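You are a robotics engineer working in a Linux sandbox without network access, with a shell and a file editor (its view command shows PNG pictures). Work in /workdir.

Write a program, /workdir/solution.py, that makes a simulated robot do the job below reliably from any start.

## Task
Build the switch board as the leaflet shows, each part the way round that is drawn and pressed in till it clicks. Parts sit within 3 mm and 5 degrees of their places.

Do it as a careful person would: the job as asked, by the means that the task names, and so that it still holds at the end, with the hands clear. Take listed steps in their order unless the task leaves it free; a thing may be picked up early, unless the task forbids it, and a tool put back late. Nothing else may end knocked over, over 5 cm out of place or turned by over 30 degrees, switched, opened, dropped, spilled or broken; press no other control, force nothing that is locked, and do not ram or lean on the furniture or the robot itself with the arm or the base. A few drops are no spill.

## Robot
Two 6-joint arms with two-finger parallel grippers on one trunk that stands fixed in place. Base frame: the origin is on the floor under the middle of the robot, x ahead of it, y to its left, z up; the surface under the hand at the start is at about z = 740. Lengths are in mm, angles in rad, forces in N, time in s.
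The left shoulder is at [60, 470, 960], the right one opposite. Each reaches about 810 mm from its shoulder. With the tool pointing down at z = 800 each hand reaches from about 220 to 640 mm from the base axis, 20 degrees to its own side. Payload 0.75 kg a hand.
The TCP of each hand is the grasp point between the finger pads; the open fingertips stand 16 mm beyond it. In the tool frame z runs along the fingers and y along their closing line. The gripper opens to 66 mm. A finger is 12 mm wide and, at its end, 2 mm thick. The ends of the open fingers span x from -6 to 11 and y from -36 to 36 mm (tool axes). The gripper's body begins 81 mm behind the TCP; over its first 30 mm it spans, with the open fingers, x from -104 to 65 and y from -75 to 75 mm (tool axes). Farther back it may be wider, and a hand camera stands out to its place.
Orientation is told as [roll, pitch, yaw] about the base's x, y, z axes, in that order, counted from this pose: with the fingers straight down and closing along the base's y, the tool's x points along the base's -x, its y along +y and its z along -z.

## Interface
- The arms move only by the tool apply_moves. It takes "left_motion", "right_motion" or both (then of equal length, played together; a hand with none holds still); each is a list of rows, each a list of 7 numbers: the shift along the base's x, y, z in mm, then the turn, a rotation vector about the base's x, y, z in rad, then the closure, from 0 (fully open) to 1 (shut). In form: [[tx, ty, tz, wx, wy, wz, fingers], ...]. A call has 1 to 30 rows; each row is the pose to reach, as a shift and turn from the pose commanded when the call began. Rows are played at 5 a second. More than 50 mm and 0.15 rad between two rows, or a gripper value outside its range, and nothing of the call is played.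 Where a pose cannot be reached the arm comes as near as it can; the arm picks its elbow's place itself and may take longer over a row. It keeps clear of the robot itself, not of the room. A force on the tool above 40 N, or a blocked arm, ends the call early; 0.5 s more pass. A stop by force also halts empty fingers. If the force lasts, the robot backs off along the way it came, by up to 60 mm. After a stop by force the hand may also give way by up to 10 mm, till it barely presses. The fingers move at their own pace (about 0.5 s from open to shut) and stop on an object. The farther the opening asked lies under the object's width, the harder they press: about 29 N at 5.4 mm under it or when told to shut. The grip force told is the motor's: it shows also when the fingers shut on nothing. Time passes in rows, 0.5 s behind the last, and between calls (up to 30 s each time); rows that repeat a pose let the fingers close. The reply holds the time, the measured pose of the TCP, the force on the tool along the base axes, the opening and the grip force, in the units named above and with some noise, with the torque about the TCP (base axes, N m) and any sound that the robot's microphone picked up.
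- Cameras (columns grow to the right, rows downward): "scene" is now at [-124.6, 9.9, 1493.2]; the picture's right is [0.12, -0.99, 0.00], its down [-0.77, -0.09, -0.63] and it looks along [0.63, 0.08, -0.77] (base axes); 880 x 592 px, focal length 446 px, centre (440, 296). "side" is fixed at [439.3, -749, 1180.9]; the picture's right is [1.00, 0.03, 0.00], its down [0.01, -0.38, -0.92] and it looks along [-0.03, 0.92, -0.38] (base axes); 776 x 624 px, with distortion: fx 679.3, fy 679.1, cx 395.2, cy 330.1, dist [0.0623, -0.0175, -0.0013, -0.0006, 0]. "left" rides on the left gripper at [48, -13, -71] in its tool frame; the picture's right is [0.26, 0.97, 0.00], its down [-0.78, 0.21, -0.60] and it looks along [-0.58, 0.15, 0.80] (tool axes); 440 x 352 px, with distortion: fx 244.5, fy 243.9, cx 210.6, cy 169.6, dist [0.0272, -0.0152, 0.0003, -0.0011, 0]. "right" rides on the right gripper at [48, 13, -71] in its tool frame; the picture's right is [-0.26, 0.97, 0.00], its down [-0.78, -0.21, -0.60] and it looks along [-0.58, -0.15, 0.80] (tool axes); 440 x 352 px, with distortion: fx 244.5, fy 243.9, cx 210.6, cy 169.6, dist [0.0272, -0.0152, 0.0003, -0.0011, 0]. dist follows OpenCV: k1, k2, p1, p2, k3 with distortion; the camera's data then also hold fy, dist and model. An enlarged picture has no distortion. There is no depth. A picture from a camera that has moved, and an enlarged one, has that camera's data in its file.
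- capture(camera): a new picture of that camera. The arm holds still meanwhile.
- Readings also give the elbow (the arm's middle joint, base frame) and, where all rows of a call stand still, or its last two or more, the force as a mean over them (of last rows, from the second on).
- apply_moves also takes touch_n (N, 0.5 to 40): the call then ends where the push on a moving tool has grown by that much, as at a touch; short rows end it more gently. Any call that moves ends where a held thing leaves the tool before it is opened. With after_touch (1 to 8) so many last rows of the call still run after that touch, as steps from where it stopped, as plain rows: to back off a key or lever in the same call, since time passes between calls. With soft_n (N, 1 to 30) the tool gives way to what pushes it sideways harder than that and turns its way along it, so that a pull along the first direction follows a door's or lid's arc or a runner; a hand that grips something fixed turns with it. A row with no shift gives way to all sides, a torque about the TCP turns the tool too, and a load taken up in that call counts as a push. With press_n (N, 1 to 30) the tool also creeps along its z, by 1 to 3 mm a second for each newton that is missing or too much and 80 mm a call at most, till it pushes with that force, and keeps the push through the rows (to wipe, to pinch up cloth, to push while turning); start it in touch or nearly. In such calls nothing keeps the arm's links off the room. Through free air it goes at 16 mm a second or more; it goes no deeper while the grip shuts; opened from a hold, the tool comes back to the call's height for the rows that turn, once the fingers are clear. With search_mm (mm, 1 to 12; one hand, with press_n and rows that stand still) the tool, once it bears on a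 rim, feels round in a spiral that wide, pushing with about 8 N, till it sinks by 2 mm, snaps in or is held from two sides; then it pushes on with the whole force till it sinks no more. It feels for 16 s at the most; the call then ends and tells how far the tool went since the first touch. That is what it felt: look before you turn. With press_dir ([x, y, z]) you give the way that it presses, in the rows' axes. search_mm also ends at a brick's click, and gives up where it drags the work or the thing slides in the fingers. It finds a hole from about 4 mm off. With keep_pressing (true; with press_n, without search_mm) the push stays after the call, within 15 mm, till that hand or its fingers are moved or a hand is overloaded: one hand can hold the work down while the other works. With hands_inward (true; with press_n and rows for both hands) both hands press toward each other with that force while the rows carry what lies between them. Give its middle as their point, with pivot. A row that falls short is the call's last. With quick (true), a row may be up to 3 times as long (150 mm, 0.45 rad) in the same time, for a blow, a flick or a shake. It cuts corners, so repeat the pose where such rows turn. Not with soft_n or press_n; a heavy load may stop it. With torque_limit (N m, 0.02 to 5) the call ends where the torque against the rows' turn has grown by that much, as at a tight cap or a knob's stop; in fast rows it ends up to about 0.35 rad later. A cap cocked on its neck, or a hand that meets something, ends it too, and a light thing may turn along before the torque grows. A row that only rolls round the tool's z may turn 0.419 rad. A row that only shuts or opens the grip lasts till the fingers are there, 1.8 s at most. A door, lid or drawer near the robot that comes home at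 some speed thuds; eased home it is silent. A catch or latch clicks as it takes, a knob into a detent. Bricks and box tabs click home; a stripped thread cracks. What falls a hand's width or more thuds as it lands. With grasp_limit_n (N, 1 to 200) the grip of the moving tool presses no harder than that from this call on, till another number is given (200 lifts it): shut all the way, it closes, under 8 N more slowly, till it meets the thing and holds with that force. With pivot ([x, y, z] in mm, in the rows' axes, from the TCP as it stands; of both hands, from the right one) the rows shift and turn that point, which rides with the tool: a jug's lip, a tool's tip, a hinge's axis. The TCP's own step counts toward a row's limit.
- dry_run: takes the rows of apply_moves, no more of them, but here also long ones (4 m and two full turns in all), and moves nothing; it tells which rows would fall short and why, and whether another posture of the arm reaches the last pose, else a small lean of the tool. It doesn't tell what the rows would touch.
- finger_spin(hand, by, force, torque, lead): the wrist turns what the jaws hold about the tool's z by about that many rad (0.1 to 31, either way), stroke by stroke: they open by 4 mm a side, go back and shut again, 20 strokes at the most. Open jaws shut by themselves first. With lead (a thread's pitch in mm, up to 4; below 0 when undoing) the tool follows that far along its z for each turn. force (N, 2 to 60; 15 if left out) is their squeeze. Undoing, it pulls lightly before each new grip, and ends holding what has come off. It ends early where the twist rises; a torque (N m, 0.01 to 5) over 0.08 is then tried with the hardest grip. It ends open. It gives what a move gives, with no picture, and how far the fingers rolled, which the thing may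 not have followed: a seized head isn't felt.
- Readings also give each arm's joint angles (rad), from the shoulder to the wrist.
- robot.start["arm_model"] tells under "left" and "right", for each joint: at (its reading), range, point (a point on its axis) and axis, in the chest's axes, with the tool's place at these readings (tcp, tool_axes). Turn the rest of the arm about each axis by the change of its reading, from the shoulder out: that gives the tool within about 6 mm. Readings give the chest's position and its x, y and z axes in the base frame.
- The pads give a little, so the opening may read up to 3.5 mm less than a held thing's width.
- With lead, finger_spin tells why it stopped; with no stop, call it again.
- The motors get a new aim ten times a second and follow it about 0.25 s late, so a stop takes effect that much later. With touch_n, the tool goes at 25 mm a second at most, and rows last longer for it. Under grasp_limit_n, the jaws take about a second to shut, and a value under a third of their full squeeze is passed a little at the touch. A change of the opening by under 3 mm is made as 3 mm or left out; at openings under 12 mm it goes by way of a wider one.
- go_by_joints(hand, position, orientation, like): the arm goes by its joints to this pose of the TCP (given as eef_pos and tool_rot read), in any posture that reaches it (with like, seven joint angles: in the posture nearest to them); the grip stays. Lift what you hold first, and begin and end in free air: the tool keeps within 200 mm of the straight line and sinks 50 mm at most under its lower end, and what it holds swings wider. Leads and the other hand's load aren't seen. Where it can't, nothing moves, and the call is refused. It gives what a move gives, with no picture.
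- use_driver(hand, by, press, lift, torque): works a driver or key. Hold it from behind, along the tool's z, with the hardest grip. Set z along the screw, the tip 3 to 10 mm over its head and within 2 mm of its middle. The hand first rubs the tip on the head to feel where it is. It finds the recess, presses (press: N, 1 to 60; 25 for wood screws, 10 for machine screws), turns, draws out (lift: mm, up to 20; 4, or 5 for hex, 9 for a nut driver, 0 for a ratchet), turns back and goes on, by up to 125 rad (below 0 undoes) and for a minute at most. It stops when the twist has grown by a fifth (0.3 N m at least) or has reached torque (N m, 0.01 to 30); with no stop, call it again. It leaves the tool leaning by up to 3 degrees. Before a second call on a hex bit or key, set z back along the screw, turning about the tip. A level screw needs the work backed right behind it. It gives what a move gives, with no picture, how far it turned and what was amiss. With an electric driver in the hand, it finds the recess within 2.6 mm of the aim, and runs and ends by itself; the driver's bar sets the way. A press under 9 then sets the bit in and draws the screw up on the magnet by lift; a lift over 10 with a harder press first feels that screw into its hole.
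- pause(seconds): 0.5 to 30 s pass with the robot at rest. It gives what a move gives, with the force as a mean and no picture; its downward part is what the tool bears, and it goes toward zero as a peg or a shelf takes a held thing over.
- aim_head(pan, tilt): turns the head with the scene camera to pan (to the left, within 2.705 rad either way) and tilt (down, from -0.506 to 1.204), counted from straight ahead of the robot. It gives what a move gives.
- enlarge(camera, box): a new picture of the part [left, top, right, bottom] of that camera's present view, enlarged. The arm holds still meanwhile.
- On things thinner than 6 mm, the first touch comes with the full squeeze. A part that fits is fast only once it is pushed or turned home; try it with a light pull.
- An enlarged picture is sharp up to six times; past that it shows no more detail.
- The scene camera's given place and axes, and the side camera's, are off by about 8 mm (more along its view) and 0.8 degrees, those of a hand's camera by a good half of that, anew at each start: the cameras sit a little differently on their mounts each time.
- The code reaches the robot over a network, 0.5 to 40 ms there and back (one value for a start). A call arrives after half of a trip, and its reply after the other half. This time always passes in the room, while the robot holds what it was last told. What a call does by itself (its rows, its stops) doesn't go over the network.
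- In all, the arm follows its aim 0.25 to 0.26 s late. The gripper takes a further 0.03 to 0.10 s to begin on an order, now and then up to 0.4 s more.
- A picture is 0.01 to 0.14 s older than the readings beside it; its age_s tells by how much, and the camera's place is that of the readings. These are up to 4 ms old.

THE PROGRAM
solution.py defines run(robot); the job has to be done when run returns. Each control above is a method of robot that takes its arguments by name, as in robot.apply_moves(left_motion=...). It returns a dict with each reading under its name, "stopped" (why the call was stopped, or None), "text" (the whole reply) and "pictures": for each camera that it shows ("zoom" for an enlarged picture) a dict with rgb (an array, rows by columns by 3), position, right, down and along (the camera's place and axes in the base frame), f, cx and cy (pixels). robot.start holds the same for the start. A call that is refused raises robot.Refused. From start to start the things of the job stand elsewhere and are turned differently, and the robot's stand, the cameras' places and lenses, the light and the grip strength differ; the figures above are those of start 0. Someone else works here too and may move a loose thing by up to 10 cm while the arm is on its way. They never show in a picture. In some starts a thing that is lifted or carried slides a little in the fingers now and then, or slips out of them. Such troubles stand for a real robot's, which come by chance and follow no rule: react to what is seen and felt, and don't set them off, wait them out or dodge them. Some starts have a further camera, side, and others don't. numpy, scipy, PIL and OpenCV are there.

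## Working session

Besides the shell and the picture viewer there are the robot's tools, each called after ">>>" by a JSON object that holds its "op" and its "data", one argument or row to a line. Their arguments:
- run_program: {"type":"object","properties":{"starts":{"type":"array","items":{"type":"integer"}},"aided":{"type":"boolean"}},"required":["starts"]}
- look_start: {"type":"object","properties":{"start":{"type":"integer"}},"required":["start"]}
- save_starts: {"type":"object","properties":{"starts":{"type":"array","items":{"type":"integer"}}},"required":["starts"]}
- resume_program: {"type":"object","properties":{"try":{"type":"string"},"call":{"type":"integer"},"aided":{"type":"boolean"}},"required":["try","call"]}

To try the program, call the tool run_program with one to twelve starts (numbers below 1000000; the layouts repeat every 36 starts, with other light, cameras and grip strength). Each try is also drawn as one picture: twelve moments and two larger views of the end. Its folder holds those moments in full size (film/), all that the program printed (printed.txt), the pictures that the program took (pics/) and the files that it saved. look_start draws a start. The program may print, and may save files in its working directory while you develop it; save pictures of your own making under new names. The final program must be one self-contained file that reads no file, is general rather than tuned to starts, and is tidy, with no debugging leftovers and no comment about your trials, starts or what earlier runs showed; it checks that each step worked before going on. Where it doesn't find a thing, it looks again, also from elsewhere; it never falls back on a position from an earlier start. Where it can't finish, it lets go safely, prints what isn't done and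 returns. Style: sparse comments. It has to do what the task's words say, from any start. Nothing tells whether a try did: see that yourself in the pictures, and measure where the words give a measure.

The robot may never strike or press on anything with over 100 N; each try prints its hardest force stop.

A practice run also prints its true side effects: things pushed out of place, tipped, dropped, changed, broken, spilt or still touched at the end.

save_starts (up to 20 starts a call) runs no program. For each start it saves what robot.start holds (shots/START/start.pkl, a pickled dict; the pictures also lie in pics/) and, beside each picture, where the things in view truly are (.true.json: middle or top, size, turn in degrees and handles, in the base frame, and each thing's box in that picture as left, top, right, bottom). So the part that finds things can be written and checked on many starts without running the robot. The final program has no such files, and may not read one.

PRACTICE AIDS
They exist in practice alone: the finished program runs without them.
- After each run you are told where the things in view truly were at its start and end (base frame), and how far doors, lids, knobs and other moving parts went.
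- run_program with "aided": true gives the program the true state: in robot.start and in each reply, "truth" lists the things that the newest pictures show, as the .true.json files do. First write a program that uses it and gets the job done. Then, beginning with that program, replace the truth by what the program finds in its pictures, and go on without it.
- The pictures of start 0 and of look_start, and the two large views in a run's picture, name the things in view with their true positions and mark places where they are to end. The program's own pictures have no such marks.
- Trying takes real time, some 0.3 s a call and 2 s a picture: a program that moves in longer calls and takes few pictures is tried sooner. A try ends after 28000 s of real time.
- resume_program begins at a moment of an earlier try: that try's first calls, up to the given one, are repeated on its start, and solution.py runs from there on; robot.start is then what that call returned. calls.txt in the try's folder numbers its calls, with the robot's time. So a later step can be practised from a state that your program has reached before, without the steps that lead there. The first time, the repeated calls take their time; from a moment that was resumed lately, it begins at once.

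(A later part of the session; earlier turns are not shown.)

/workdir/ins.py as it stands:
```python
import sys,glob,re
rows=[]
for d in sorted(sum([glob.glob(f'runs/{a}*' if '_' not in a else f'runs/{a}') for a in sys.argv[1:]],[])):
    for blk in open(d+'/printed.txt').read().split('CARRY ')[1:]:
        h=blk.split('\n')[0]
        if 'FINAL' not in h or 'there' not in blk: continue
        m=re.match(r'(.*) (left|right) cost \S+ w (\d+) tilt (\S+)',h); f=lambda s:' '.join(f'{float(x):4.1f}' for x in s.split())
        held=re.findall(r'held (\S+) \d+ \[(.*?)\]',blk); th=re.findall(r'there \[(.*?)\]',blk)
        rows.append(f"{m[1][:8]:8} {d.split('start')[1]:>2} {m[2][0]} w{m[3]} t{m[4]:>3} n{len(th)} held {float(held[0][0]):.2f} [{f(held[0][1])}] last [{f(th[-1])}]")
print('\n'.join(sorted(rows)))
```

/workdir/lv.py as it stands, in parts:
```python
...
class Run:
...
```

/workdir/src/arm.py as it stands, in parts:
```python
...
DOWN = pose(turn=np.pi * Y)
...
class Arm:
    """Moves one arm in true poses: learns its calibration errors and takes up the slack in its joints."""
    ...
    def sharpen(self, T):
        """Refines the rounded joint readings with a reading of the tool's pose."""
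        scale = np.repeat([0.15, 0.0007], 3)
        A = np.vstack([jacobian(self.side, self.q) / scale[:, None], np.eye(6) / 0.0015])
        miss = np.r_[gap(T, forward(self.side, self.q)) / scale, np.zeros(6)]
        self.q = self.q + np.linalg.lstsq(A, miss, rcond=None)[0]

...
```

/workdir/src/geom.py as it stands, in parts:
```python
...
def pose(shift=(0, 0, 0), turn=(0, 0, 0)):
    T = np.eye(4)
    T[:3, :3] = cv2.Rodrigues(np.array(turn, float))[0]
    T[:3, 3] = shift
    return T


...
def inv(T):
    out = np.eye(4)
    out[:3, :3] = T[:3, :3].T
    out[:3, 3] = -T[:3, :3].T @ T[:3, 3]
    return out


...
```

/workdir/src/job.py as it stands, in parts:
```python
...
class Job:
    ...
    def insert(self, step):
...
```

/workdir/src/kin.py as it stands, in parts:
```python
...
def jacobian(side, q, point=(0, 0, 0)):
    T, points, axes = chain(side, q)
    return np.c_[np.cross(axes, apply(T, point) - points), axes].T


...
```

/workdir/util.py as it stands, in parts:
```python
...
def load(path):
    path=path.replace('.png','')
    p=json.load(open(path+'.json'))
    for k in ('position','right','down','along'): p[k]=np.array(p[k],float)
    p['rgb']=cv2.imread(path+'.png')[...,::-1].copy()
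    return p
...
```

View /workdir/start0/pics/000_scene.png

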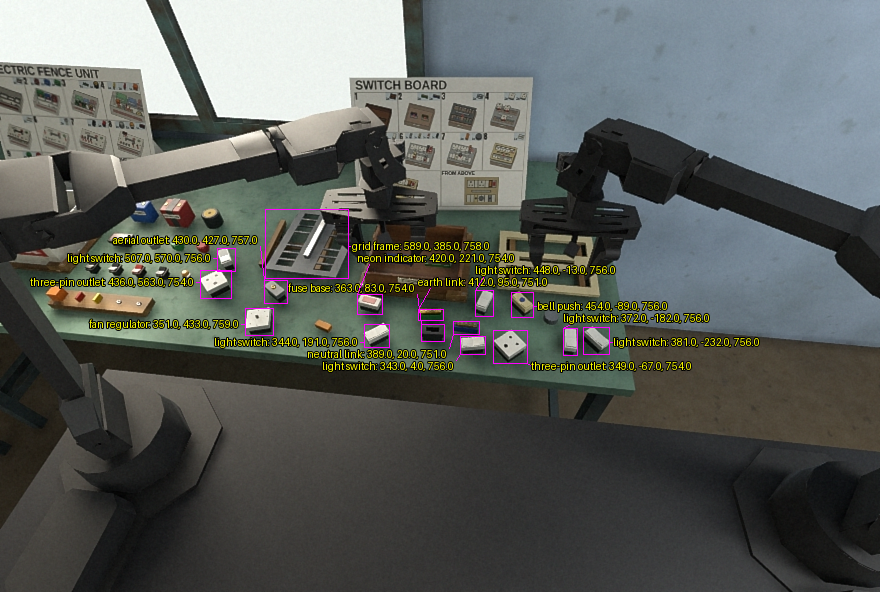

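```bash
cd /workdir && export OMP_NUM_THREADS=1 OPENBLAS_NUM_THREADS=1 && cat > an27.py <<'E'
import sys,pickle; sys.path.insert(0,'src')
from job import *
np.set_printoptions(precision=1,suppress=True,linewidth=220)
for run in ('017_start7','018_start7'):
    L=pickle.load(open(f'runs/{run}/log.pkl','rb'))
    for (side,name),g in itertools.groupby(L,lambda e:(e['side'],e['name'])):
        g=list(g); print(run[:3],side,name,len(g),end=' | ')
print()
L=pickle.load(open(f'runs/018_start7/log.pkl','rb'))
for (side,name),g in itertools.groupby(L,lambda e:(e['side'],e['name'])):
    g=list(g)
    if name in('y.3','y-1','x1'):
        a=Arm.__new__(Arm); a.side=side; Q=[]
        for e in g:
            a.q=np.delete(e['joint angles'],2); a.sharpen(pose(e['eef_pos'],Rotation.from_euler('xyz',e['tool_rot']).as_rotvec())@DOWN); Q.append(a.q)
        Q=np.array(Q); J=jacobian(side,Q[0]); C=np.cumsum([e['c'] for e in g],0); A=C@np.linalg.inv(J).T
        print(name)
        for k in range(len(g)): print(C[k,:3],g[k]['eef_pos']-g[0]['eef_pos'],1000*A[k],1000*(Q[k]-Q[0]))
E
python3 an27.py
```

```text
017 left zero 15 | 017 left pause 15 | 017 left .2 15 | 017 left 1 15 | 017 left 1x6 15 | 017 left 4 15 | 017 left touch 15 | 017 left soft 15 | 017 left press 6 | 017 left quick 15 | 017 left other 15 | 017 right zero 15 | 017 right pause 15 | 017 right .2 15 | 017 right 1 15 | 017 right 1x6 15 | 017 right 4 15 | 017 right touch 15 | 017 right soft 15 | 017 right press 6 | 017 right quick 15 | 017 right other 15 | 018 left roll2 25 | 018 left roll7 13 | 018 left roll20,0,0 13 | 018 left roll2+t 21 | 018 left roll8,t,t,t 21 | 018 left roll2x8 15 | 018 left pitch2 25 | 018 left y.3 25 | 018 left y1 13 | 018 left y-1 17 | 018 left x1 23 | 018 left rollrev 21 | 
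y.3
[0. 0. 0.] [0. 0. 0.] [0. 0. 0. 0. 0. 0.] [0. 0. 0. 0. 0. 0.]
[0.2 0.3 0. ] [0.  0.1 0. ] [-0.7  0.  -0.   0.4  0.  -0.9] [-0.2 -0.1  0.2  0.3 -0.  -0.4]
[0.3 0.5 0. ] [0.7 0.9 0.1] [-1.4  0.  -0.   0.8  0.  -1.8] [-2.8 -0.1  0.   1.7 -0.2 -2.2]
[0.5 0.8 0. ] [0.6 1.  0.1] [-2.1  0.  -0.   1.2  0.  -2.8] [-3.  -0.4  0.4  2.2 -0.2 -3. ]
[0.6 1.  0. ] [0.6 1.1 0.2] [-2.8  0.  -0.   1.6  0.  -3.7] [-3.2 -0.8  0.6  2.2 -0.1 -3.1]
[0.8 1.3 0. ] [0.7 1.2 0.3] [-3.4  0.  -0.   2.   0.  -4.6] [-3.4 -1.4  1.7  2.2 -2.2 -3.3]
[0.9 1.5 0. ] [0.7 1.3 0.3] [-4.1  0.  -0.   2.4  0.  -5.5] [-3.6 -1.5  1.8  2.2 -2.2 -3.4]
[1.1 1.8 0. ] [1.1 2.6 0.3] [-4.8  0.  -0.   2.8  0.  -6.4] [-6.6 -2.4  3.3  4.1 -2.6 -7.5]
[1.3 2.  0. ] [1.1 2.8 0.3] [-5.5  0.  -0.   3.2  0.1 -7.4] [-6.9 -2.6  3.6  4.1 -2.6 -7.8]
[1.4 2.3 0. ] [1.1 2.9 0.4] [-6.2  0.  -0.   3.5  0.1 -8.3] [-7.1 -2.9  3.6  4.1 -2.5 -7.9]
[1.6 2.6 0. ] [1.1 3.1 0.4] [-6.9  0.  -0.   3.9  0.1 -9.2] [-7.6 -3.3  4.2  4.5 -2.6 -8.7]
[1.7 2.8 0. ] [1.4 3.3 0.6] [ -7.6   0.   -0.    4.3   0.1 -10.1] [-8.2 -3.4  3.8  4.5 -2.4 -9.1]
[1.9 3.1 0. ] [1.7 4.5 0.6] [ -8.3   0.   -0.    4.7   0.1 -11. ] [-11.3  -4.1   4.9   7.   -2.4 -14.1]
[2.  3.3 0. ] [1.7 4.6 0.6] [ -9.    0.   -0.    5.1   0.1 -12. ] [-11.4  -4.3   5.2   7.   -2.7 -14.2]
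[2.2 3.6 0. ] [1.7 4.7 0.7] [ -9.6   0.   -0.    5.5   0.1 -12.9] [-11.6  -4.6   5.3   7.   -2.6 -14.3]
[2.4 3.8 0. ] [2.  5.2 0.6] [-10.3   0.   -0.    5.9   0.1 -13.8] [-12.8  -4.6   5.6   7.4  -2.8 -15.7]
[2.5 4.1 0. ] [2.2 5.5 0.7] [-11.    0.   -0.    6.3   0.1 -14.7] [-13.6  -4.9   5.9   7.9  -3.5 -16.9]
[2.7 4.3 0. ] [2.6 5.9 0.9] [-11.7   0.   -0.    6.7   0.1 -15.6] [-14.9  -5.2   5.8   8.7  -3.5 -18.3]
[2.8 4.6 0. ] [2.6 6.  1. ] [-12.4   0.   -0.    7.1   0.1 -16.6] [-15.   -5.4   5.9   8.7  -3.4 -18.5]
[3.  4.9 0. ] [2.8 6.3 1.1] [-13.1   0.   -0.    7.5   0.1 -17.5] [-15.9  -5.5   5.7   9.2  -3.2 -19.7]
[3.1 5.1 0. ] [3.1 6.9 1.3] [-13.8   0.   -0.    7.9   0.1 -18.4] [-17.4  -5.9   5.7   9.8  -2.8 -21.6]
[3.3 5.4 0. ] [3.3 7.3 1.4] [-14.5   0.   -0.    8.3   0.1 -19.3] [-18.5  -6.4   6.   10.8  -2.8 -23.1]
[3.4 5.6 0. ] [3.3 7.4 1.5] [-15.2   0.   -0.    8.7   0.1 -20.2] [-18.6  -6.6   6.1  10.8  -2.6 -23.3]
[3.6 5.9 0. ] [3.4 7.5 1.6] [-15.8   0.   -0.    9.1   0.1 -21.1] [-19.   -6.7   5.9  11.2  -2.4 -24.2]
[3.8 6.1 0. ] [3.7 8.  1.8] [-16.5   0.   -0.    9.5   0.2 -22.1] [-20.5  -7.    5.7  12.5  -2.1 -26.4]
y-1
[0. 0. 0.] [0. 0. 0.] [0. 0. 0. 0. 0. 0.] [0. 0. 0. 0. 0. 0.]
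[0.5 0.9 0. ] [-0.1  0.1 -0.5] [-2.3  0.  -0.   1.3  0.  -3.1] [ 0.   0.1  1.7 -0.3 -1.9  0.2]
[1.  1.7 0. ] [-0.3  0.2 -0.7] [-4.6  0.  -0.   2.6  0.  -6.2] [ 0.1 -0.   2.5 -0.3 -2.3  0.2]
[1.6 2.6 0. ] [-0.3  0.3 -0.9] [-6.9  0.  -0.   3.9  0.  -9.2] [-0.1  0.4  2.4  0.1 -1.8 -1.9]
[2.1 3.4 0. ] [ 0.3  1.3 -1.1] [ -9.2   0.   -0.    5.3   0.  -12.3] [-2.8  0.5  2.9  1.6 -2.5 -5.5]
[2.6 4.3 0. ] [ 0.6  2.2 -1.3] [-11.5   0.   -0.1   6.6   0.1 -15.4] [-5.1  0.4  3.7  2.9 -2.8 -7. ]
[3.1 5.1 0. ] [ 1.1  3.2 -1.6] [-13.8   0.   -0.1   7.9   0.1 -18.5] [ -7.8   0.7   4.1   4.8  -3.3 -10.9]
[2.6 4.3 0. ] [ 1.1  3.3 -1.8] [-11.5   0.   -0.1   6.6   0.1 -15.4] [ -8.    1.3   3.7   4.8  -2.  -11. ]
[2.1 3.4 0. ] [ 1.1  3.3 -2. ] [ -9.2   0.   -0.    5.3   0.  -12.3] [ -8.    1.6   3.8   4.8  -2.4 -11.1]
[1.6 2.6 0. ] [ 1.   2.9 -2. ] [-6.9  0.  -0.   3.9  0.  -9.2] [-6.9  1.9  3.5  3.5 -2.4 -7.2]
[1.  1.7 0. ] [ 0.8  2.9 -2.3] [-4.6  0.  -0.   2.6  0.  -6.2] [-6.7  1.9  4.4  3.5 -3.1 -7.1]
[0.5 0.9 0. ] [ 0.   1.5 -2.8] [-2.3  0.  -0.   1.3  0.  -3.1] [-2.9  2.7  4.7  1.4 -4.  -4. ]
[0. 0. 0.] [-1.   0.6 -2.8] [0. 0. 0. 0. 0. 0.] [ 0.1  2.5  4.8 -0.3 -2.2  0.2]
[-0.5 -0.9  0. ] [-1.8 -0.9 -2.7] [ 2.3 -0.   0.  -1.3 -0.   3.1] [ 4.   2.6  4.4 -2.4 -2.1  5.3]
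[-1.  -1.7  0. ] [-2.  -1.2 -2.8] [ 4.6 -0.   0.  -2.6 -0.   6.2] [ 4.8  2.7  4.5 -3.1 -2.2  8.3]
[-1.6 -2.6  0. ] [-2.2 -1.8 -3. ] [ 6.9 -0.   0.  -3.9 -0.   9.2] [ 6.2  3.3  4.2 -4.2 -2.6 10.4]
[-2.1 -3.4  0. ] [-2.6 -2.5 -3. ] [ 9.2 -0.   0.  -5.3 -0.  12.3] [ 8.3  3.3  4.6 -5.5 -3.2 13.2]
x1
[0. 0. 0.] [0. 0. 0.] [0. 0. 0. 0. 0. 0.] [0. 0. 0. 0. 0. 0.]
[ 0.9 -0.5  0. ] [-0.4  0.3 -1.9] [-0.   3.  -4.8  0.   1.7 -0. ] [ 0.2  3.4  0.3 -1.5  1.1  1.1]
[ 1.7 -1.   0. ] [-0.1  0.2 -3. ] [-0.   6.1 -9.6  0.   3.5 -0. ] [ 0.1  6.1 -0.4 -1.5  0.2  1. ]
[ 2.6 -1.6  0. ] [ 0.9 -0.6 -3.2] [ -0.    9.1 -14.3   0.    5.2  -0. ] [ 0.4 10.  -5.6 -1.5  1.2  1.2]
[ 3.4 -2.1  0. ] [ 1.8 -0.9 -2.7] [ -0.   12.1 -19.1   0.    7.   -0. ] [ -0.   12.5 -11.3  -1.5   4.6   0.9]
[ 4.3 -2.6  0. ] [ 1.9 -1.  -3.1] [ -0.   15.2 -23.9   0.    8.7  -0.1] [  0.   13.5 -11.9  -1.5   4.6   0.9]
[ 5.1 -3.1  0. ] [ 2.9 -1.6 -3.8] [ -0.   18.2 -28.7   0.   10.5  -0.1] [  0.   17.8 -16.1  -1.5   4.4   0.9]
[ 6.  -3.7  0. ] [ 3.6 -2.  -4.1] [ -0.   21.2 -33.4   0.1  12.2  -0.1] [ -0.   21.5 -21.4  -1.5   7.7   0.9]
[ 6.8 -4.2  0. ] [ 4.8 -2.6 -3.9] [ -0.   24.2 -38.2   0.1  14.   -0.1] [ -0.2  24.4 -26.1  -1.5   7.6   0.7]
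[ 7.7 -4.7  0. ] [ 5.8 -3.2 -3.3] [ -0.   27.3 -43.    0.1  15.7  -0.1] [ -0.3  27.2 -32.7  -1.5  11.3   0.7]
[ 8.5 -5.2  0. ] [ 6.6 -3.6 -3.6] [ -0.   30.3 -47.8   0.1  17.5  -0.1] [ -0.4  30.2 -36.6  -1.5  12.2   0.6]
[ 7.7 -4.7  0. ] [ 6.7 -3.7 -3.6] [ -0.   27.3 -43.    0.1  15.7  -0.1] [ -0.3  30.8 -37.5  -1.5  12.7   0.6]
[ 6.8 -4.2  0. ] [ 6.7 -3.7 -3.6] [ -0.   24.2 -38.2   0.1  14.   -0.1] [ -0.3  30.8 -37.5  -1.5  12.7   0.6]
[ 6.  -3.7  0. ] [ 6.6 -3.6 -3.9] [ -0.   21.2 -33.4   0.1  12.2  -0.1] [ -0.4  31.1 -37.2  -1.5  13.4   0.6]
[ 5.1 -3.1  0. ] [ 5.2 -2.5 -6.4] [ -0.   18.2 -28.7   0.   10.5  -0.1] [ -0.8  31.7 -30.9  -1.5  12.1   0.3]
[ 4.3 -2.6  0. ] [ 4.1 -1.9 -7.9] [ -0.   15.2 -23.9   0.    8.7  -0.1] [ -0.6  31.3 -25.6  -1.5  10.3   0.4]
[ 3.4 -2.1  0. ] [ 3.  -1.4 -9.4] [ -0.   12.1 -19.1   0.    7.   -0. ] [ -0.2  31.3 -21.   -2.1   9.3   1.1]
[ 2.6 -1.6  0. ] [  1.9  -0.7 -11.6] [ -0.    9.1 -14.3   0.    5.2  -0. ] [ -0.2  31.4 -14.1  -2.    4.7   0.3]
[ 1.7 -1.   0. ] [  1.1  -0.4 -12.4] [-0.   6.1 -9.6  0.   3.5 -0. ] [ -0.1  31.  -10.9  -1.3   4.3   0.7]
[ 0.9 -0.5  0. ] [ -0.6   0.8 -14.8] [-0.   3.  -4.8  0.   1.7 -0. ] [-0.2 30.6 -3.  -2.   2.   1.1]
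[0. 0. 0.] [ -1.3   1.1 -15.5] [0. 0. 0. 0. 0. 0.] [-0.  30.3 -0.4 -2.   1.8  1.2]
[-0.9  0.5  0. ] [ -1.9   1.6 -16.5] [ 0.  -3.   4.8 -0.  -1.7  0. ] [-0.2 30.2  3.  -1.9  0.5  0.3]
[-1.7  1.   0. ] [ -3.2   2.2 -18.1] [ 0.  -6.1  9.6 -0.  -3.5  0. ] [ 0.1 29.7  8.7 -1.9 -1.6  0.5]
```

```bash
cd /workdir && export OMP_NUM_THREADS=1 OPENBLAS_NUM_THREADS=1 && cat > an27.py <<'E'
import sys,pickle; sys.path.insert(0,'src')
from job import *
np.set_printoptions(precision=1,suppress=True,linewidth=220)
L=pickle.load(open(f'runs/018_start7/log.pkl','rb'))
for (side,name),g in itertools.groupby(L,lambda e:(e['side'],e['name'])):
    g=list(g)
    if name in sys.argv[1:]:
        a=Arm.__new__(Arm); a.side=side; Q=[]
        for e in g:
            a.q=np.delete(e['joint angles'],2); a.sharpen(pose(e['eef_pos'],Rotation.from_euler('xyz',e['tool_rot']).as_rotvec())@DOWN); Q.append(a.q)
        Q=np.array(Q); J=jacobian(side,Q[0]); C=np.cumsum([e['c'] for e in g],0); A=C@np.linalg.inv(J).T
        print(name,Q[0].round(2).tolist()); print(g[1]['text'])
        for k in range(min(len(g),17)): print(g[k]['eef_pos']-g[0]['eef_pos'],1000*A[k],1000*(Q[k]-Q[0]),g[k]['joint angles'][2])
E
python3 an27.py roll2 pitch2
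```

```text
roll2 [0.55, 0.34, 1.63, 0.0, 0.75, -0.0]
time_s: 6.1
left_eef_pos: [496.3, 201.7, 919.8]
left_tool_rot: [0.0, -0.408, -0.553]
left_contact_force: [0.8, -0.3, 5.0]
left_torque: [0.11, 0.31, 0.05]
left_opening: 65.9
left_grip_force: 0.0
left_joint angles: [0.552, 0.346, 0.0, 1.634, 0.002, 0.754, -0.003]
left_elbow: [194.2, 386.6, 1222.1]
right_eef_pos: [332.3, -410.3, 1076.9]
right_tool_rot: [-0.002, 0.007, 0.0]
right_contact_force: [-0.7, 0.9, -0.7]
right_torque: [-0.01, -0.1, -0.01]
right_opening: 65.9
right_grip_force: 0.0
right_joint angles: [0.215, -0.26, 0.0, 1.792, 0.0, 1.616, 0.215]
right_elbow: [41.3, -474.1, 1265.0]
left joints allow a turn about the tool's z of: [2.967, -2.967]
chest position: [0.1, -0.0, 960.0]
chest axes: [[1.0, 0.0, 0.0], [0.0, 1.0, 0.0], [0.0, 0.0, 1.0]]
head pan, tilt: [-0.356, 0.81]
[0. 0. 0.] [0. 0. 0. 0. 0. 0.] [0. 0. 0. 0. 0. 0.] 0.0
[-0.2  0.  -0.3] [-0.  0. -0.  0.  0. -2.] [ 0.2  0.3  0.4 -0.   0.7  0.1] 0.0
[-0.3 -0.7 -0.9] [-0.   0.  -0.   0.1  0.  -4.1] [ 1.6  1.5  0.8 -0.4 -1.8 -0.1] 0.0
[-0.4 -0.7 -1.2] [-0.   0.  -0.   0.1  0.  -6.1] [ 1.7  1.8  1.2 -0.5 -2.2  0.1] 0.0
[-0.6 -0.7 -1.6] [-0.   0.  -0.   0.1  0.  -8.1] [ 2.   2.   2.3 -1.3 -3.1 -5.7] 0.0
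[-0.7 -0.7 -1.9] [ -0.    0.   -0.    0.2   0.  -10.2] [ 2.   2.7  1.9 -0.7 -2.  -6.1] 0.0
[-0.8 -0.7 -2.1] [ -0.1   0.   -0.    0.2   0.  -12.2] [ 2.1  2.8  2.3 -0.8 -2.4 -6. ] 0.0
[-0.9 -0.3 -2.1] [ -0.1   0.   -0.    0.2   0.  -14.2] [ 1.5  2.2  3.2 -0.7 -2.4 -6.4] 0.0
[-1.  -0.3 -2.4] [ -0.1   0.   -0.    0.3   0.  -16.3] [  1.4   2.6   3.4   0.5  -1.7 -13.6] 0.0
[-1.1 -0.3 -2.6] [ -0.1   0.   -0.    0.3   0.  -18.3] [  1.5   3.    3.5   0.5  -1.9 -13.6] 0.0
[-0.7 -0.6 -2.6] [ -0.1   0.   -0.    0.3   0.  -20.3] [  1.6   3.2   3.9   0.6  -5.3 -18.3] 0.0
[-1.1 -1.  -3.5] [ -0.1   0.   -0.    0.4   0.  -22.4] [  3.    3.9   6.2  -1.3  -8.6 -17.5] 0.0
[-1.5 -0.7 -3.9] [ -0.1   0.   -0.    0.4   0.  -24.4] [  3.    3.4   8.1  -1.4  -8.9 -17.5] 0.0
[-2.7 -0.4 -4.6] [ -0.1   0.   -0.    0.4   0.1 -26.4] [  3.7   3.6   8.7  -0.8  -3.6 -25.4] 0.0
[-2.6 -0.5 -4.5] [ -0.1   0.   -0.    0.5   0.1 -28.4] [  3.7   3.7   8.2  -0.8  -3.5 -25.4] 0.0
[-2.6 -0.6 -4.5] [ -0.1   0.   -0.    0.5   0.1 -30.5] [  3.9   3.8   8.1  -0.8  -3.5 -25.3] 0.0
[-2.6 -0.5 -4.6] [ -0.1   0.   -0.    0.5   0.1 -32.5] [  3.7   4.1   7.5  -1.   -2.2 -30.3] 0.0
pitch2 [0.55, 0.35, 1.63, 0.0, 0.75, -0.0]
time_s: 136.3
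left_eef_pos: [496.6, 201.3, 918.6]
left_tool_rot: [0.002, -0.408, -0.555]
left_contact_force: [-1.7, 2.1, 4.0]
left_torque: [0.0, 0.11, 0.02]
left_opening: 65.9
left_grip_force: 0.1
left_joint angles: [0.552, 0.349, 0.0, 1.634, 0.0, 0.752, -0.003]
left_elbow: [195.1, 387.1, 1222.1]
right_eef_pos: [332.2, -410.5, 1076.9]
right_tool_rot: [-0.002, 0.009, 0.0]
right_contact_force: [0.0, 0.8, 0.6]
right_torque: [-0.01, 0.02, -0.01]
right_opening: 65.9
right_grip_force: 0.1
right_joint angles: [0.215, -0.258, 0.0, 1.792, 0.002, 1.618, 0.213]
right_elbow: [41.3, -474.1, 1265.0]
left joints allow a turn about the tool's z of: [2.967, -2.967]
chest position: [0.1, -0.0, 960.0]
chest axes: [[1.0, 0.0, 0.0], [0.0, 1.0, 0.0], [0.0, 0.0, 1.0]]
head pan, tilt: [-0.356, 0.81]
[0. 0. 0.] [0. 0. 0. 0. 0. 0.] [0. 0. 0. 0. 0. 0.] 0.0
[-0.1  0.  -0.3] [-0.   0.9 -2.   0.   3.1  0. ] [ 0.4  0.5  0.2 -1.4 -0.4 -0.4] 0.0
[-0.2  0.  -0.5] [-0.   1.8 -4.   0.   6.2  0. ] [ 0.5  0.6  0.6 -1.4 -0.7 -0.3] 0.0
[-1.6  1.  -3.6] [-0.   2.7 -6.   0.   9.3  0. ] [ 0.3  6.5 -1.9 -1.4 11.1 -0.4] 0.0
[-1.5  0.9 -3.5] [-0.   3.6 -8.   0.  12.4  0. ] [ 0.4  6.7 -2.4 -1.4 11.3 -0.4] 0.0
[-1.3  0.8 -3.4] [ -0.    4.5 -10.    0.   15.5   0. ] [ 0.4  6.8 -2.7 -1.4 10.7 -0.4] 0.0
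[-1.2  0.6 -3.3] [ -0.    5.4 -12.    0.   18.6   0. ] [ 0.6  7.2 -3.8 -1.4 11.3 -0.2] 0.0
[-1.6  1.2 -3.4] [ -0.    6.3 -14.    0.   21.7   0. ] [ 0.5  8.3 -7.  -3.4 19.6 -0.6] 0.0
[-1.5  1.  -3.3] [ -0.    7.2 -16.    0.   24.8   0. ] [ 0.8  8.6 -7.6 -3.4 19.8 -0.5] 0.0
[-1.4  0.9 -3.2] [ -0.    8.1 -18.    0.   27.9   0. ] [ 0.7  8.5 -7.7 -2.7 19.1 -0.9] 0.0
[-1.3 -0.6 -3.4] [ -0.    9.  -20.    0.   30.9   0. ] [  0.8  13.  -15.2   5.6  26.4  -4.9] 0.0
[-2.1  0.1 -3.6] [ -0.    9.9 -22.    0.   34.    0. ] [  0.8  12.9 -15.5   4.   32.2  -4. ] 0.0
[-1.9  0.  -3.5] [ -0.   10.8 -23.9   0.   37.1   0. ] [  0.8  13.4 -16.7   4.   32.8  -4. ] 0.0
[-1.8 -0.1 -3.4] [ -0.   11.7 -25.9   0.   40.2   0. ] [  0.8  13.7 -17.6   4.   33.6  -3.9] 0.0
[-1.6 -0.1 -3.9] [ -0.   12.6 -27.9   0.   43.3   0. ] [  0.7  17.7 -23.7   4.1  41.5  -5.6] 0.0
[-1.4 -0.2 -3.8] [ -0.   13.5 -29.9   0.   46.4   0. ] [  0.7  18.  -24.5   4.1  41.7  -5.7] 0.0
[-1.3 -0.2 -3.7] [ -0.   14.4 -31.9   0.   49.5   0. ] [  0.6  18.6 -25.9   4.1  43.1  -5.7] 0.0
```

```bash
cd /workdir && export OMP_NUM_THREADS=1 OPENBLAS_NUM_THREADS=1 && cat util.py | head -40; python3 - <<'E'
from lv import *
R=Run('015_start0')
print([(e['k'],e['tag']) for e in R.looks if e['tag'] not in('tile',)])
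E
python3 ins.py 014 | cut -c1-150
```

```text
import json,numpy as np,cv2,glob,pickle
def load(path):
    path=path.replace('.png','')
    p=json.load(open(path+'.json'))
    for k in ('position','right','down','along'): p[k]=np.array(p[k],float)
    p['rgb']=cv2.imread(path+'.png')[...,::-1].copy()
    return p
def back(p,u,v,z):
    d=p['along']+p['right']*(u-p['cx'])/p['f']+p['down']*(v-p['cy'])/p.get('fy',p['f'])
    return p['position']+d*(z-p['position'][2])/d[2]
def proj(p,P):
    d=np.array(P,float)-p['position']; w=d@p['along']
    return np.stack([p['cx']+p['f']*(d@p['right'])/w,p['cy']+p.get('fy',p['f'])*(d@p['down'])/w],-1)
def truth(s):
    things={}
    for f in glob.glob(f'/workdir/shots/{s%36}/pics/*.true.json'):
        for t in json.load(open(f))['things']:
            things[(t['name'],tuple(t['centre']))]=t
    return list(things.values())
def montage(ims,cols,out,size=None):
    ims=[cv2.resize(i,size,interpolation=cv2.INTER_AREA) if size else i for i in ims]
    while len(ims)%cols: ims.append(np.zeros_like(ims[0]))
    cv2.imwrite(out,np.vstack([np.hstack(ims[i:i+cols]) for i in range(0,len(ims),cols)])[...,::-1])
def scatter(x,y,title,size=(330,240),c=None):
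    im=np.full((size[1],size[0],3),255,np.uint8); x=np.array(x,float);y=np.array(y,float)
    for i,(a,b) in enumerate(zip((x-x.min())/(np.ptp(x)+1e-9),(y-y.min())/(np.ptp(y)+1e-9))): cv2.circle(im,(int(10+a*(size[0]-20)),int(size[1]-10-b*(size[1]-40))),2,(0,0,255) if c is None or c[i] else (255,0,0),-1)
    cv2.putText(im,f'{title} x {x.min():.2f}..{x.max():.2f} y {y.min():.1f}..{y.max():.1f}',(3,14),0,.42,(0,0,0),1,cv2.LINE_AA); im[:,-1]=0; im[-1]=0
    return im
[(8, 'survey'), (9, 'survey'), (10, 'survey'), (11, 'survey'), (12, 'survey'), (13, 'survey'), (14, 'survey'), (15, 'survey'), (16, 'knob'), (17, 'knob'), (18, 'knob'), (19, 'knob'), (20, 'knob'), (21, 'knob'), (22, 'bell push'), (23, 'bell push'), (24, 'bell push'), (25, 'bell push'), (26, 'bell push'), (27, 'bell push'), (28, 'neutral link'), (29, 'neutral link'), (30, 'neutral link'), (31, 'neutral link'), (32, 'neutral link'), (33, 'neutral link'), (34, 'fuse base'), (35, 'fuse base'), (36, 'fuse base'), (37, 'fuse base'), (38, 'fuse base'), (39, 'fuse base'), (40, 'box'), (41, 'box'), (42, 'box'), (43, 'box'), (44, 'neon'), (45, 'neon'), (46, 'neon'), (47, 'neon'), (48, 'neon'), (49, 'neon'), (50, 'fuse carrier'), (51, 'fuse carrier'), (52, 'fuse carrier'), (53, 'fuse carrier'), (54, 'fuse carrier'), (55, 'fuse carrier'), (56, 'aerial outlet'), (57, 'aerial outlet'), (58, 'aerial outlet'), (59, 'aerial outlet'), (60, 'aerial outlet'), (61, 'aerial outlet'), (62, 'switch'), (63, 'switch'), (64, 'switch'), (65, 'switch'), (66, 'switch'), (67, 'switch')]
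aerial o  0 l w44 t-30 n2 held 0.64 [ 0.5 -0.3 -0.9  0.7 -1.8  0.2] last [ 0.8 -2.0 12.3 -3.4  1.0  0.1]
aerial o  1 l w44 t-15 n1 held 0.58 [ 0.1 -0.0 -0.9  0.4 -0.3  0.2] last [ 0.0  0.3 12.0 -0.1  0.2  0.5]
aerial o  1 l w44 t-15 n8 held 0.59 [ 3.6  0.2 -2.5  1.0 -6.6  0.3] last [ 4.6 -5.1 20.7 -7.1 -2.8  0.2]
aerial o  3 r w44 t-15 n2 held 0.57 [ 1.2  0.8 -2.8 -2.4  1.9 -1.5] last [ 0.2 -0.7 10.0  2.6 -0.8 -0.2]
aerial o  7 r w44 t-15 n5 held 0.51 [ 0.5  0.5 -1.3 -0.9 -2.5 -0.9] last [-2.1 -3.4 21.0 -3.5 -0.8 -0.1]
aerial o  7 r w44 t-15 n8 held 0.48 [ 0.1  0.6 -2.9 -0.7 -6.4 -0.5] last [-0.3  2.0  3.8  3.2 -0.5  0.1]
aerial o  7 r w44 t-15 n8 held 0.58 [ 1.6  0.1 -3.2 -0.7 -6.2 -0.6] last [ 0.6 -2.0 22.9  0.0 -1.8 -0.3]
bell pus  0 l w44 t-15 n1 held 0.79 [-0.5 -0.1  0.3 -0.7 -5.5 -1.2] last [ 0.3  0.4 13.1  1.3  0.0 -0.0]
bell pus  0 l w44 t-40 n1 held 0.50 [ 0.7 -0.9 -2.1  2.5  5.7  1.1] last [-2.2  1.0 15.3  0.6  1.2 -0.0]
bell pus  1 l w44 t 30 n1 held 0.53 [-0.9  0.1 -0.8 -0.0  0.8 -0.1] last [ 1.2 -1.0 11.8 -0.5  0.3  0.2]
bell pus  3 r w44 t-30 n1 held 0.78 [-0.5  0.1  2.8 -0.2 -0.9 -0.1] last [-0.6 -0.2  6.9 -0.6  0.1 -0.2]
bell pus  7 r w44 t-15 n8 held 0.60 [ 1.0  0.1 -2.1 -1.1 -6.1 -0.9] last [-1.6  2.5 21.1  0.7  0.5 -0.5]
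bell pus  7 r w44 t-15 n8 held 0.60 [ 1.1  0.1 -2.6 -1.1 -6.3 -0.5] last [-0.5 -0.1 18.2  0.3 -0.6 -0.2]
bell pus  7 r w44 t-15 n8 held 0.61 [ 0.9  0.2 -2.5 -1.0 -6.2 -0.6] last [-0.7 -4.2 18.1 -7.7  1.3 -0.3]
bell pus  7 r w44 t-15 n8 held 0.61 [ 1.2  0.1 -2.6 -0.6 -6.5 -0.3] last [ 1.6 -0.2 17.8  0.2 -1.8 -0.1]
bell pus  7 r w44 t-15 n8 held 0.62 [ 1.0  0.2 -2.5 -1.5 -6.2 -0.8] last [-1.1  0.9 15.4  0.6 -0.5 -0.4]
bell pus  7 r w44 t-15 n8 held 0.63 [ 1.1  0.2 -2.5 -1.3 -5.9 -0.5] last [-1.0  0.0 19.5 -0.2 -0.3 -0.0]
cover     0 r w19 t-48 n1 held 0.71 [-1.0 -0.1  0.5 -0.0  0.0 -0.3] last [-1.6 -0.1 10.0 -0.6  0.5 -0.2]
cover     1 r w19 t-40 n1 held 0.61 [-0.5 -0.0  0.2 -0.5  0.5 -0.0] last [ 0.1 -0.1  5.2  0.3 -0.4  0.2]
cover     3 r w44 t-40 n2 held 0.85 [ 0.0  0.0  0.2 -0.1  0.2  0.2] last [ 0.2  0.4  8.4  0.0 -0.6 -0.1]
cover     7 r w19 t-15 n1 held 0.77 [-0.1  0.1 -0.0  0.3  0.1  0.2] last [ 0.4 -0.3  6.9  0.0  0.3 -0.6]
earth li  0 l w14 t 30 n1 held 0.40 [-0.7 -0.4 -0.0  2.8 -0.9 -1.4] last [-1.8  1.2  4.3  1.2  2.0  0.5]
earth li  0 l w14 t 30 n8 held 0.41 [-0.3 -0.3 -0.8  1.5 -0.3 -0.5] last [ 0.6  1.8  8.7  6.4  0.2  0.5]
earth li  1 l w14 t-15 n3 held 0.52 [-0.3  0.3 -0.7 -3.3 -0.7 -0.6] last [-0.9 -0.7  2.2 -0.9  0.1  0.2]
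earth li  3 r w14 t-30 n6 held 0.48 [-0.3 -0.1  0.2 -0.5 -2.8 -0.2] last [ 1.4 -2.1  2.8 -0.1 -0.2 -0.2]
earth li  7 r w14 t-15 n1 held 0.47 [-0.4 -0.2  0.2  1.8  1.3  0.8] last [-0.1 -0.6  3.4 -0.4 -0.7  0.1]
frame     0 l w14 t-30 n2 held 0.63 [ 0.2 -0.1  0.8  0.1 -0.4  0.1] last [-1.4  1.5  3.8  0.6 -0.6  0.4]
frame     1 l w11 t  0 n1 held 0.77 [-0.0 -0.0  0.1 -0.0  0.1 -0.0] last [-1.1 -0.3  1.6 -0.4 -0.1  0.1]
frame     3 l w14 t-15 n1 held 0.76 [-0.3  0.1  0.2  0.1  0.2 -0.0] last [-0.9  0.4  0.4 -0.4 -0.0 -0.1]
frame     7 r w14 t-15 n3 held 0.67 [-0.9  0.0 -0.0 -0.1  0.4  0.2] last [ 1.4  0.1  0.6  0.9 -0.1 -0.1]
fuse bas  0 l w22 t-40 n3 held 0.59 [ 0.9  0.3  0.7 -0.6  1.7 -1.0] last [-0.6  0.3 12.2 -1.6 -0.7  0.0]
fuse bas  1 l w22 t-30 n1 held 0.69 [-0.2  0.2 -0.3 -0.4 -1.2 -0.7] last [-0.2  0.7  9.7  0.3  0.1 -0.3]
fuse bas  3 r w44 t-40 n1 held 0.44 [ 0.4  0.0  0.1 -0.1 -0.2  0.1] last [-0.1  1.0 19.1  0.4  0.3 -1.5]
fuse bas  3 r w44 t-40 n2 held 0.52 [ 0.5  0.0  0.7  0.5 -0.5  0.2] last [ 1.2  0.0  8.3 -3.4 -0.6 -0.2]
fuse bas  7 r w44 t 30 n1 held 0.72 [ 0.5 -0.0  0.4 -0.1  0.1  0.3] last [-0.5  0.9  7.7  0.2 -0.5 -0.4]
fuse car  0 l w14 t-40 n1 held 0.54 [ 1.2 -0.8 -3.3 -3.6  3.5 -0.8] last [ 1.8 -0.3  7.0 -0.3 -3.1 -0.2]
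fuse car  0 l w14 t-40 n7 held 0.50 [ 0.5 -0.5 -1.2 -1.5  9.8 -2.4] last [-0.1  3.0 15.8  5.4  9.0 -0.5]
fuse car  0 l w14 t-40 n8 held 0.54 [ 0.3 -0.4 -1.7 -2.8  3.9 -0.6] last [ 1.5 -1.4  6.0 -0.2  0.7 -1.0]
fuse car  0 l w14 t-40 n8 held 0.54 [ 0.5 -0.4 -1.5 -2.2  6.3 -2.8] last [-0.3 -2.3 12.2 -0.8  1.0 -1.1]
fuse car  0 l w14 t-40 n8 held 0.54 [ 0.9 -0.7 -2.3 -2.9  5.5 -1.8] last [ 1.4 -0.9  6.0 -1.5  0.2  0.4]
fuse car  1 l w14 t-30 n6 held 0.59 [ 2.9 -1.3 -4.8 -1.0 10.4 -2.0] last [-0.8 -0.7  4.6  0.1 -0.2  0.1]
fuse car  1 l w14 t-30 n8 held 0.51 [ 0.0 -0.7  0.6  0.6  1.3 -0.2] last [-2.2  0.3  5.0 -0.2  0.4  0.2]
fuse car  1 l w14 t-30 n8 held 0.56 [ 1.5 -0.4 -1.2  2.4 10.4  0.4] last [-2.8 -0.3  7.4  0.3  0.0  0.2]
fuse car  1 l w14 t-30 n8 held 0.64 [-0.9 -0.3  2.2 -2.5  1.6  0.2] last [ 0.8  0.0  8.0 -0.2 -0.1 -0.5]
fuse car  3 r w14 t-30 n1 held 0.62 [-1.4  0.6  1.6  1.3 -7.4 -0.2] last [ 1.7  0.8  4.9  0.9  0.9 -0.7]
fuse car  7 r w14 t  0 n1 held 0.53 [-0.7  0.5 -0.2  3.1 -1.9  0.4] last [-1.0 -0.3  2.8  0.2  0.6 -0.7]
fuse car  7 r w14 t  0 n2 held 0.53 [ 0.5  0.5 -1.1  3.0 -0.7  1.0] last [ 0.3 -0.2 11.3  0.0 -4.9 -0.3]
knob      0 l w29 t-15 n1 held 0.52 [ 0.9 -0.3  0.1 -3.0 -2.9 -0.7] last [-0.2 -0.1  3.4  0.3  3.2  0.5]
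knob      1 l w29 t-15 n1 held 0.65 [ 1.4 -0.2 -1.5  2.4  6.0  2.2] last [ 1.7 -0.5  5.6  3.0 -21.7 -0.4]
knob      3 r w29 t-30 n1 held 0.72 [ 0.0  0.1  0.3  0.2  1.5  0.2] last [-0.2  0.2  2.8 -0.8  0.1 -0.7]
knob      7 r w29 t-15 n1 held 0.59 [-0.5  0.5  0.2  2.2 -5.5  0.3] last [ 0.2 -0.3  3.5  0.7  1.1 -0.2]
neon      0 l w22 t-40 n1 held 0.58 [ 0.7 -0.1  1.0  1.2  0.5  0.1] last [-0.5 -0.1 12.6 -0.8  0.1  0.2]
neon      1 l w22 t-30 n1 held 0.68 [ 0.5 -0.1  0.2  0.3  0.4 -0.1] last [ 0.4 -0.3 11.1 -0.1 -1.1  0.2]
neon      3 r w22 t-30 n1 held 0.67 [ 0.1  0.0 -0.3  0.6 -1.0  0.2] last [ 0.7  0.3  9.7  0.8 -0.1 -0.1]
neon      7 r w44 t-48 n1 held 0.64 [-1.5 -0.0 -0.5 -0.1 -1.8 -0.1] last [-0.9 -0.1  7.7  0.2  0.4 -0.2]
neutral   0 l w14 t-15 n5 held 0.44 [ 0.6  0.4  0.3 -1.9  0.3 -0.4] last [ 1.5  0.6  0.7  2.3 -0.6  0.4]
neutral   0 l w14 t-15 n8 held 0.40 [-0.1  0.5  0.8 -2.8 -0.2 -1.0] last [ 2.8 -2.4 10.7 -2.2 -4.0 -0.4]
neutral   1 l w14 t  0 n3 held 0.40 [-0.9  0.4  1.9 -1.0 -0.9  0.3] last [-1.7  0.3  3.9 -0.1  1.3  0.1]
neutral   1 l w14 t 40 n2 held 0.44 [-1.0 -0.2 -0.7  0.5 -0.9 -0.1] last [-0.6  1.5  4.1 10.8 -0.9  1.9]
neutral   3 l w14 t-30 n1 held 0.66 [-0.7  0.3  0.5 -0.5 -1.0 -0.6] last [ 0.2  0.3  2.6  0.9 -0.8 -0.6]
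neutral   7 r w14 t-15 n7 held 0.49 [-1.3 -0.2  1.8 -1.2 -1.1  0.4] last [ 2.0  0.6  3.5  0.6  0.0 -0.1]
neutral   7 r w14 t-15 n8 held 0.46 [-2.4 -0.7  1.8  1.4 -2.2  0.6] last [-2.9 -4.6  9.5 -2.2  0.6 -0.3]
outlet    0 l w44 t-30 n1 held 0.81 [ 0.2 -0.1 -0.1  0.8  0.5 -0.1] last [ 0.4 -0.5  9.2 -0.5  0.0 -0.2]
outlet    0 l w44 t-30 n1 held 0.83 [-0.1 -0.1  0.1 -0.0  1.1 -0.1] last [ 1.0  0.0  8.3 -0.3  0.3 -0.3]
outlet    1 l w44 t  0 n1 held 0.67 [-1.0  0.0 -0.4  0.1 -0.1 -0.1] last [ 0.2  0.1  7.8  0.4 -0.5 -0.1]
outlet    1 l w44 t-15 n1 held 0.68 [ 0.6 -0.3 -0.5  2.1 -0.7  0.9] last [ 1.1  0.4 10.5 -0.0 -0.2 -0.1]
outlet    3 l w44 t-40 n1 held 0.89 [-0.4  0.1  0.2  0.0 -0.1 -0.4] last [-0.3  0.8  8.0  0.0  0.6  0.2]
outlet    3 r w44 t 48 n2 held 0.53 [ 1.4  0.1 -0.6 -0.3 -0.5  0.1] last [-0.0  0.4  7.5 -0.6  0.1 -0.1]
outlet    7 r w44 t  0 n1 held 0.71 [-1.4  0.1 -1.0 -0.4 -0.3 -0.0] last [ 0.3  0.2  8.6  0.5 -0.3 -0.0]
outlet    7 r w44 t-15 n1 held 0.88 [-0.8 -0.0  0.3 -0.1 -0.1 -0.1] last [ 0.2  0.3 11.8 -0.5  0.4 -0.1]
regulato  0 l w44 t-15 n1 held 0.62 [ 0.5 -0.1  0.4 -0.4 -0.0 -0.5] last [ 0.3  0.4 10.7  0.5  0.1  0.1]
regulato  1 l w44 t-15 n1 held 0.71 [ 0.3 -0.1 -0.1 -0.1 -1.3  0.1] last [-0.0 -0.7 13.1 -0.3  0.0 -0.2]
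regulato  3 l w44 t-30 n1 held 0.67 [-0.2  0.0  0.2  0.1 -0.1 -0.2] last [ 0.4 -0.3  8.0  0.1 -0.9 -0.1]
regulato  7 r w44 t-15 n1 held 0.68 [-0.6  0.1  0.2  0.3  0.1  0.1] last [ 0.1 -0.5  9.5  0.0  0.4  0.1]
switch    0 l w22 t-15 n1 held 0.64 [ 0.0 -0.3 -0.1 -1.5  0.0 -0.4] last [-0.7  0.7  8.7  0.5  0.1  0.9]
switch    0 l w22 t-15 n1 held 0.69 [ 0.5 -0.3 -0.4 -1.1  1.0 -0.9] last [-0.8  0.3  7.9  0.1 -0.1 -0.1]
switch    0 l w22 t-30 n1 held 0.70 [-0.1 -0.4 -1.4 -0.5  1.0 -0.6] last [-0.1  0.5  8.7  0.4  0.1  0.1]
switch    0 l w22 t-30 n2 held 0.76 [ 1.1 -0.3 -0.3 -0.8 -0.4 -0.7] last [ 1.6  0.3 12.4  0.3  0.5 -0.6]
switch    0 l w44 t-15 n3 held 0.73 [ 0.9 -0.3 -1.9  2.4 -4.7  0.7] last [-0.3  1.9  7.9  1.4  0.6  0.1]
switch    0 r w44 t-48 n1 held 0.49 [-1.1  0.2 -0.5  0.6  0.9  0.8] last [-0.1 -0.0 11.0 -0.2  0.6 -0.2]
switch    1 l w22 t-15 n1 held 0.62 [ 0.6 -0.5 -0.1  0.4 -0.7 -0.4] last [ 0.1 -0.3  8.7 -0.2  0.4 -0.1]
switch    1 l w22 t-15 n1 held 0.67 [ 0.1 -0.1  0.0 -0.7 -0.8 -0.2] last [-0.4  1.4 10.6  1.8  0.2 -0.1]
switch    1 l w22 t-15 n6 held 0.49 [-0.9 -0.4  0.6 -2.2 -15.2  2.9] last [-14.4 -3.1 31.8 -0.3 15.7  0.3]
switch    1 l w22 t-30 n4 held 0.62 [ 0.5 -0.5  0.3 -0.7  1.7  0.6] last [ 0.9  0.6 14.4  1.0  0.7 -0.8]
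switch    1 l w22 t-30 n8 held 0.62 [ 0.6 -0.2 -0.6 -0.6 -1.7  0.3] last [-0.3 -1.0 16.5  0.3  1.7  0.5]
switch    1 l w44 t-15 n8 held 0.61 [ 0.7 -0.0 -1.8  0.3 -8.6 -3.3] last [ 4.7 -2.9 21.6 -1.8 -1.3  0.2]
switch    1 l w44 t-30 n1 held 0.77 [-0.2 -0.1 -0.4  0.4 -0.9  0.5] last [-0.3  0.7 13.2  0.3  0.4 -0.1]
switch    1 l w44 t-48 n2 held 0.54 [-1.1 -0.1  0.0 -0.0 -0.1 -0.1] last [-0.5 -0.2  6.7  1.8  0.2  0.5]
switch    1 r w44 t-30 n2 held 0.75 [-1.1 -1.9  0.7  0.1 -8.6 -0.1] last [-0.1  0.2 15.1 -1.4  0.3  0.6]
switch    3 l w22 t-15 n6 held 0.62 [ 0.3 -0.1 -0.4  0.7  0.1  0.4] last [ 0.5 -1.1 13.7 -0.0 -0.1  0.4]
switch    3 l w22 t-40 n1 held 0.63 [-1.9 -0.2  1.8  0.8 -0.8  0.6] last [ 1.0 -0.7 14.1  0.7 -0.8  0.3]
switch    3 l w44 t-15 n5 held 0.63 [ 1.5  0.6 -2.4  0.3  1.8  0.4] last [ 2.4  4.7 14.2 15.3  0.3 -0.4]
switch    3 r w22 t 48 n1 held 0.50 [-0.9 -0.2  1.4  0.3  0.4  1.0] last [-0.0  0.3  8.5  1.0  0.1 -0.4]
switch    3 r w22 t-40 n1 held 0.61 [ 0.7  0.3  9.4 -0.6 -21.8 -1.2] last [-0.9  0.1 10.8 -0.4 -0.2  0.4]
switch    3 r w22 t-40 n1 held 0.63 [-0.4  0.1  0.2 -0.4  0.7 -0.4] last [ 0.1 -0.1 12.2 -0.4 -0.3 -0.0]
switch    3 r w44 t-40 n1 held 0.57 [-0.8  0.1 -0.3 -0.4  0.7 -0.4] last [ 0.2 -1.7  9.6  0.6 -0.9 -0.6]
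switch    7 r w22 t-15 n1 held 0.52 [ 0.2  0.5 -0.8  0.1  0.4  0.2] last [-0.9  0.0  9.2  0.3 -0.1 -0.6]
switch    7 r w22 t-15 n1 held 0.61 [-0.2  0.3  0.3  0.4  0.8  1.0] last [-0.2 -0.9 10.1 -1.0 -0.2  0.5]
switch    7 r w22 t-15 n1 held 0.64 [-0.7  0.3  0.1  0.7 -0.2  0.2] last [-0.2 -0.2 13.0  0.0  0.3 -0.0]
switch    7 r w22 t-15 n1 held 0.65 [-0.0  0.2  0.1  1.2  0.3  0.3] last [ 0.3 -0.1 10.1 -0.3 -0.2  0.1]
switch    7 r w44 t 48 n8 held 0.47 [ 0.1  0.1 -3.2 -3.1 -6.7 -1.3] last [-0.6 -0.9 13.2  0.4 -0.7 -0.0]
switch    7 r w44 t 48 n8 held 0.53 [ 0.1 -0.3 -0.9 -1.7  1.8 -1.0] last [-1.3 -3.6 18.9 -0.6  0.9 -0.2]
switch    7 r w44 t-15 n3 held 0.67 [ 1.7  0.0 -2.3 -0.8 -6.4 -0.6] last [-1.6 18.0  3.6  3.4  0.6 -0.6]
switch    7 r w44 t-15 n8 held 0.69 [-0.1 -0.1 -3.4 -0.3 -6.8 -0.3] last [-0.3 -0.3 19.4 -2.7 -0.3 -0.4]
switch    7 r w44 t-30 n1 held 0.73 [-1.2  0.2  0.2  0.2  0.2 -0.1] last [ 0.2  1.3  9.6  0.0  0.1 -0.5]
```

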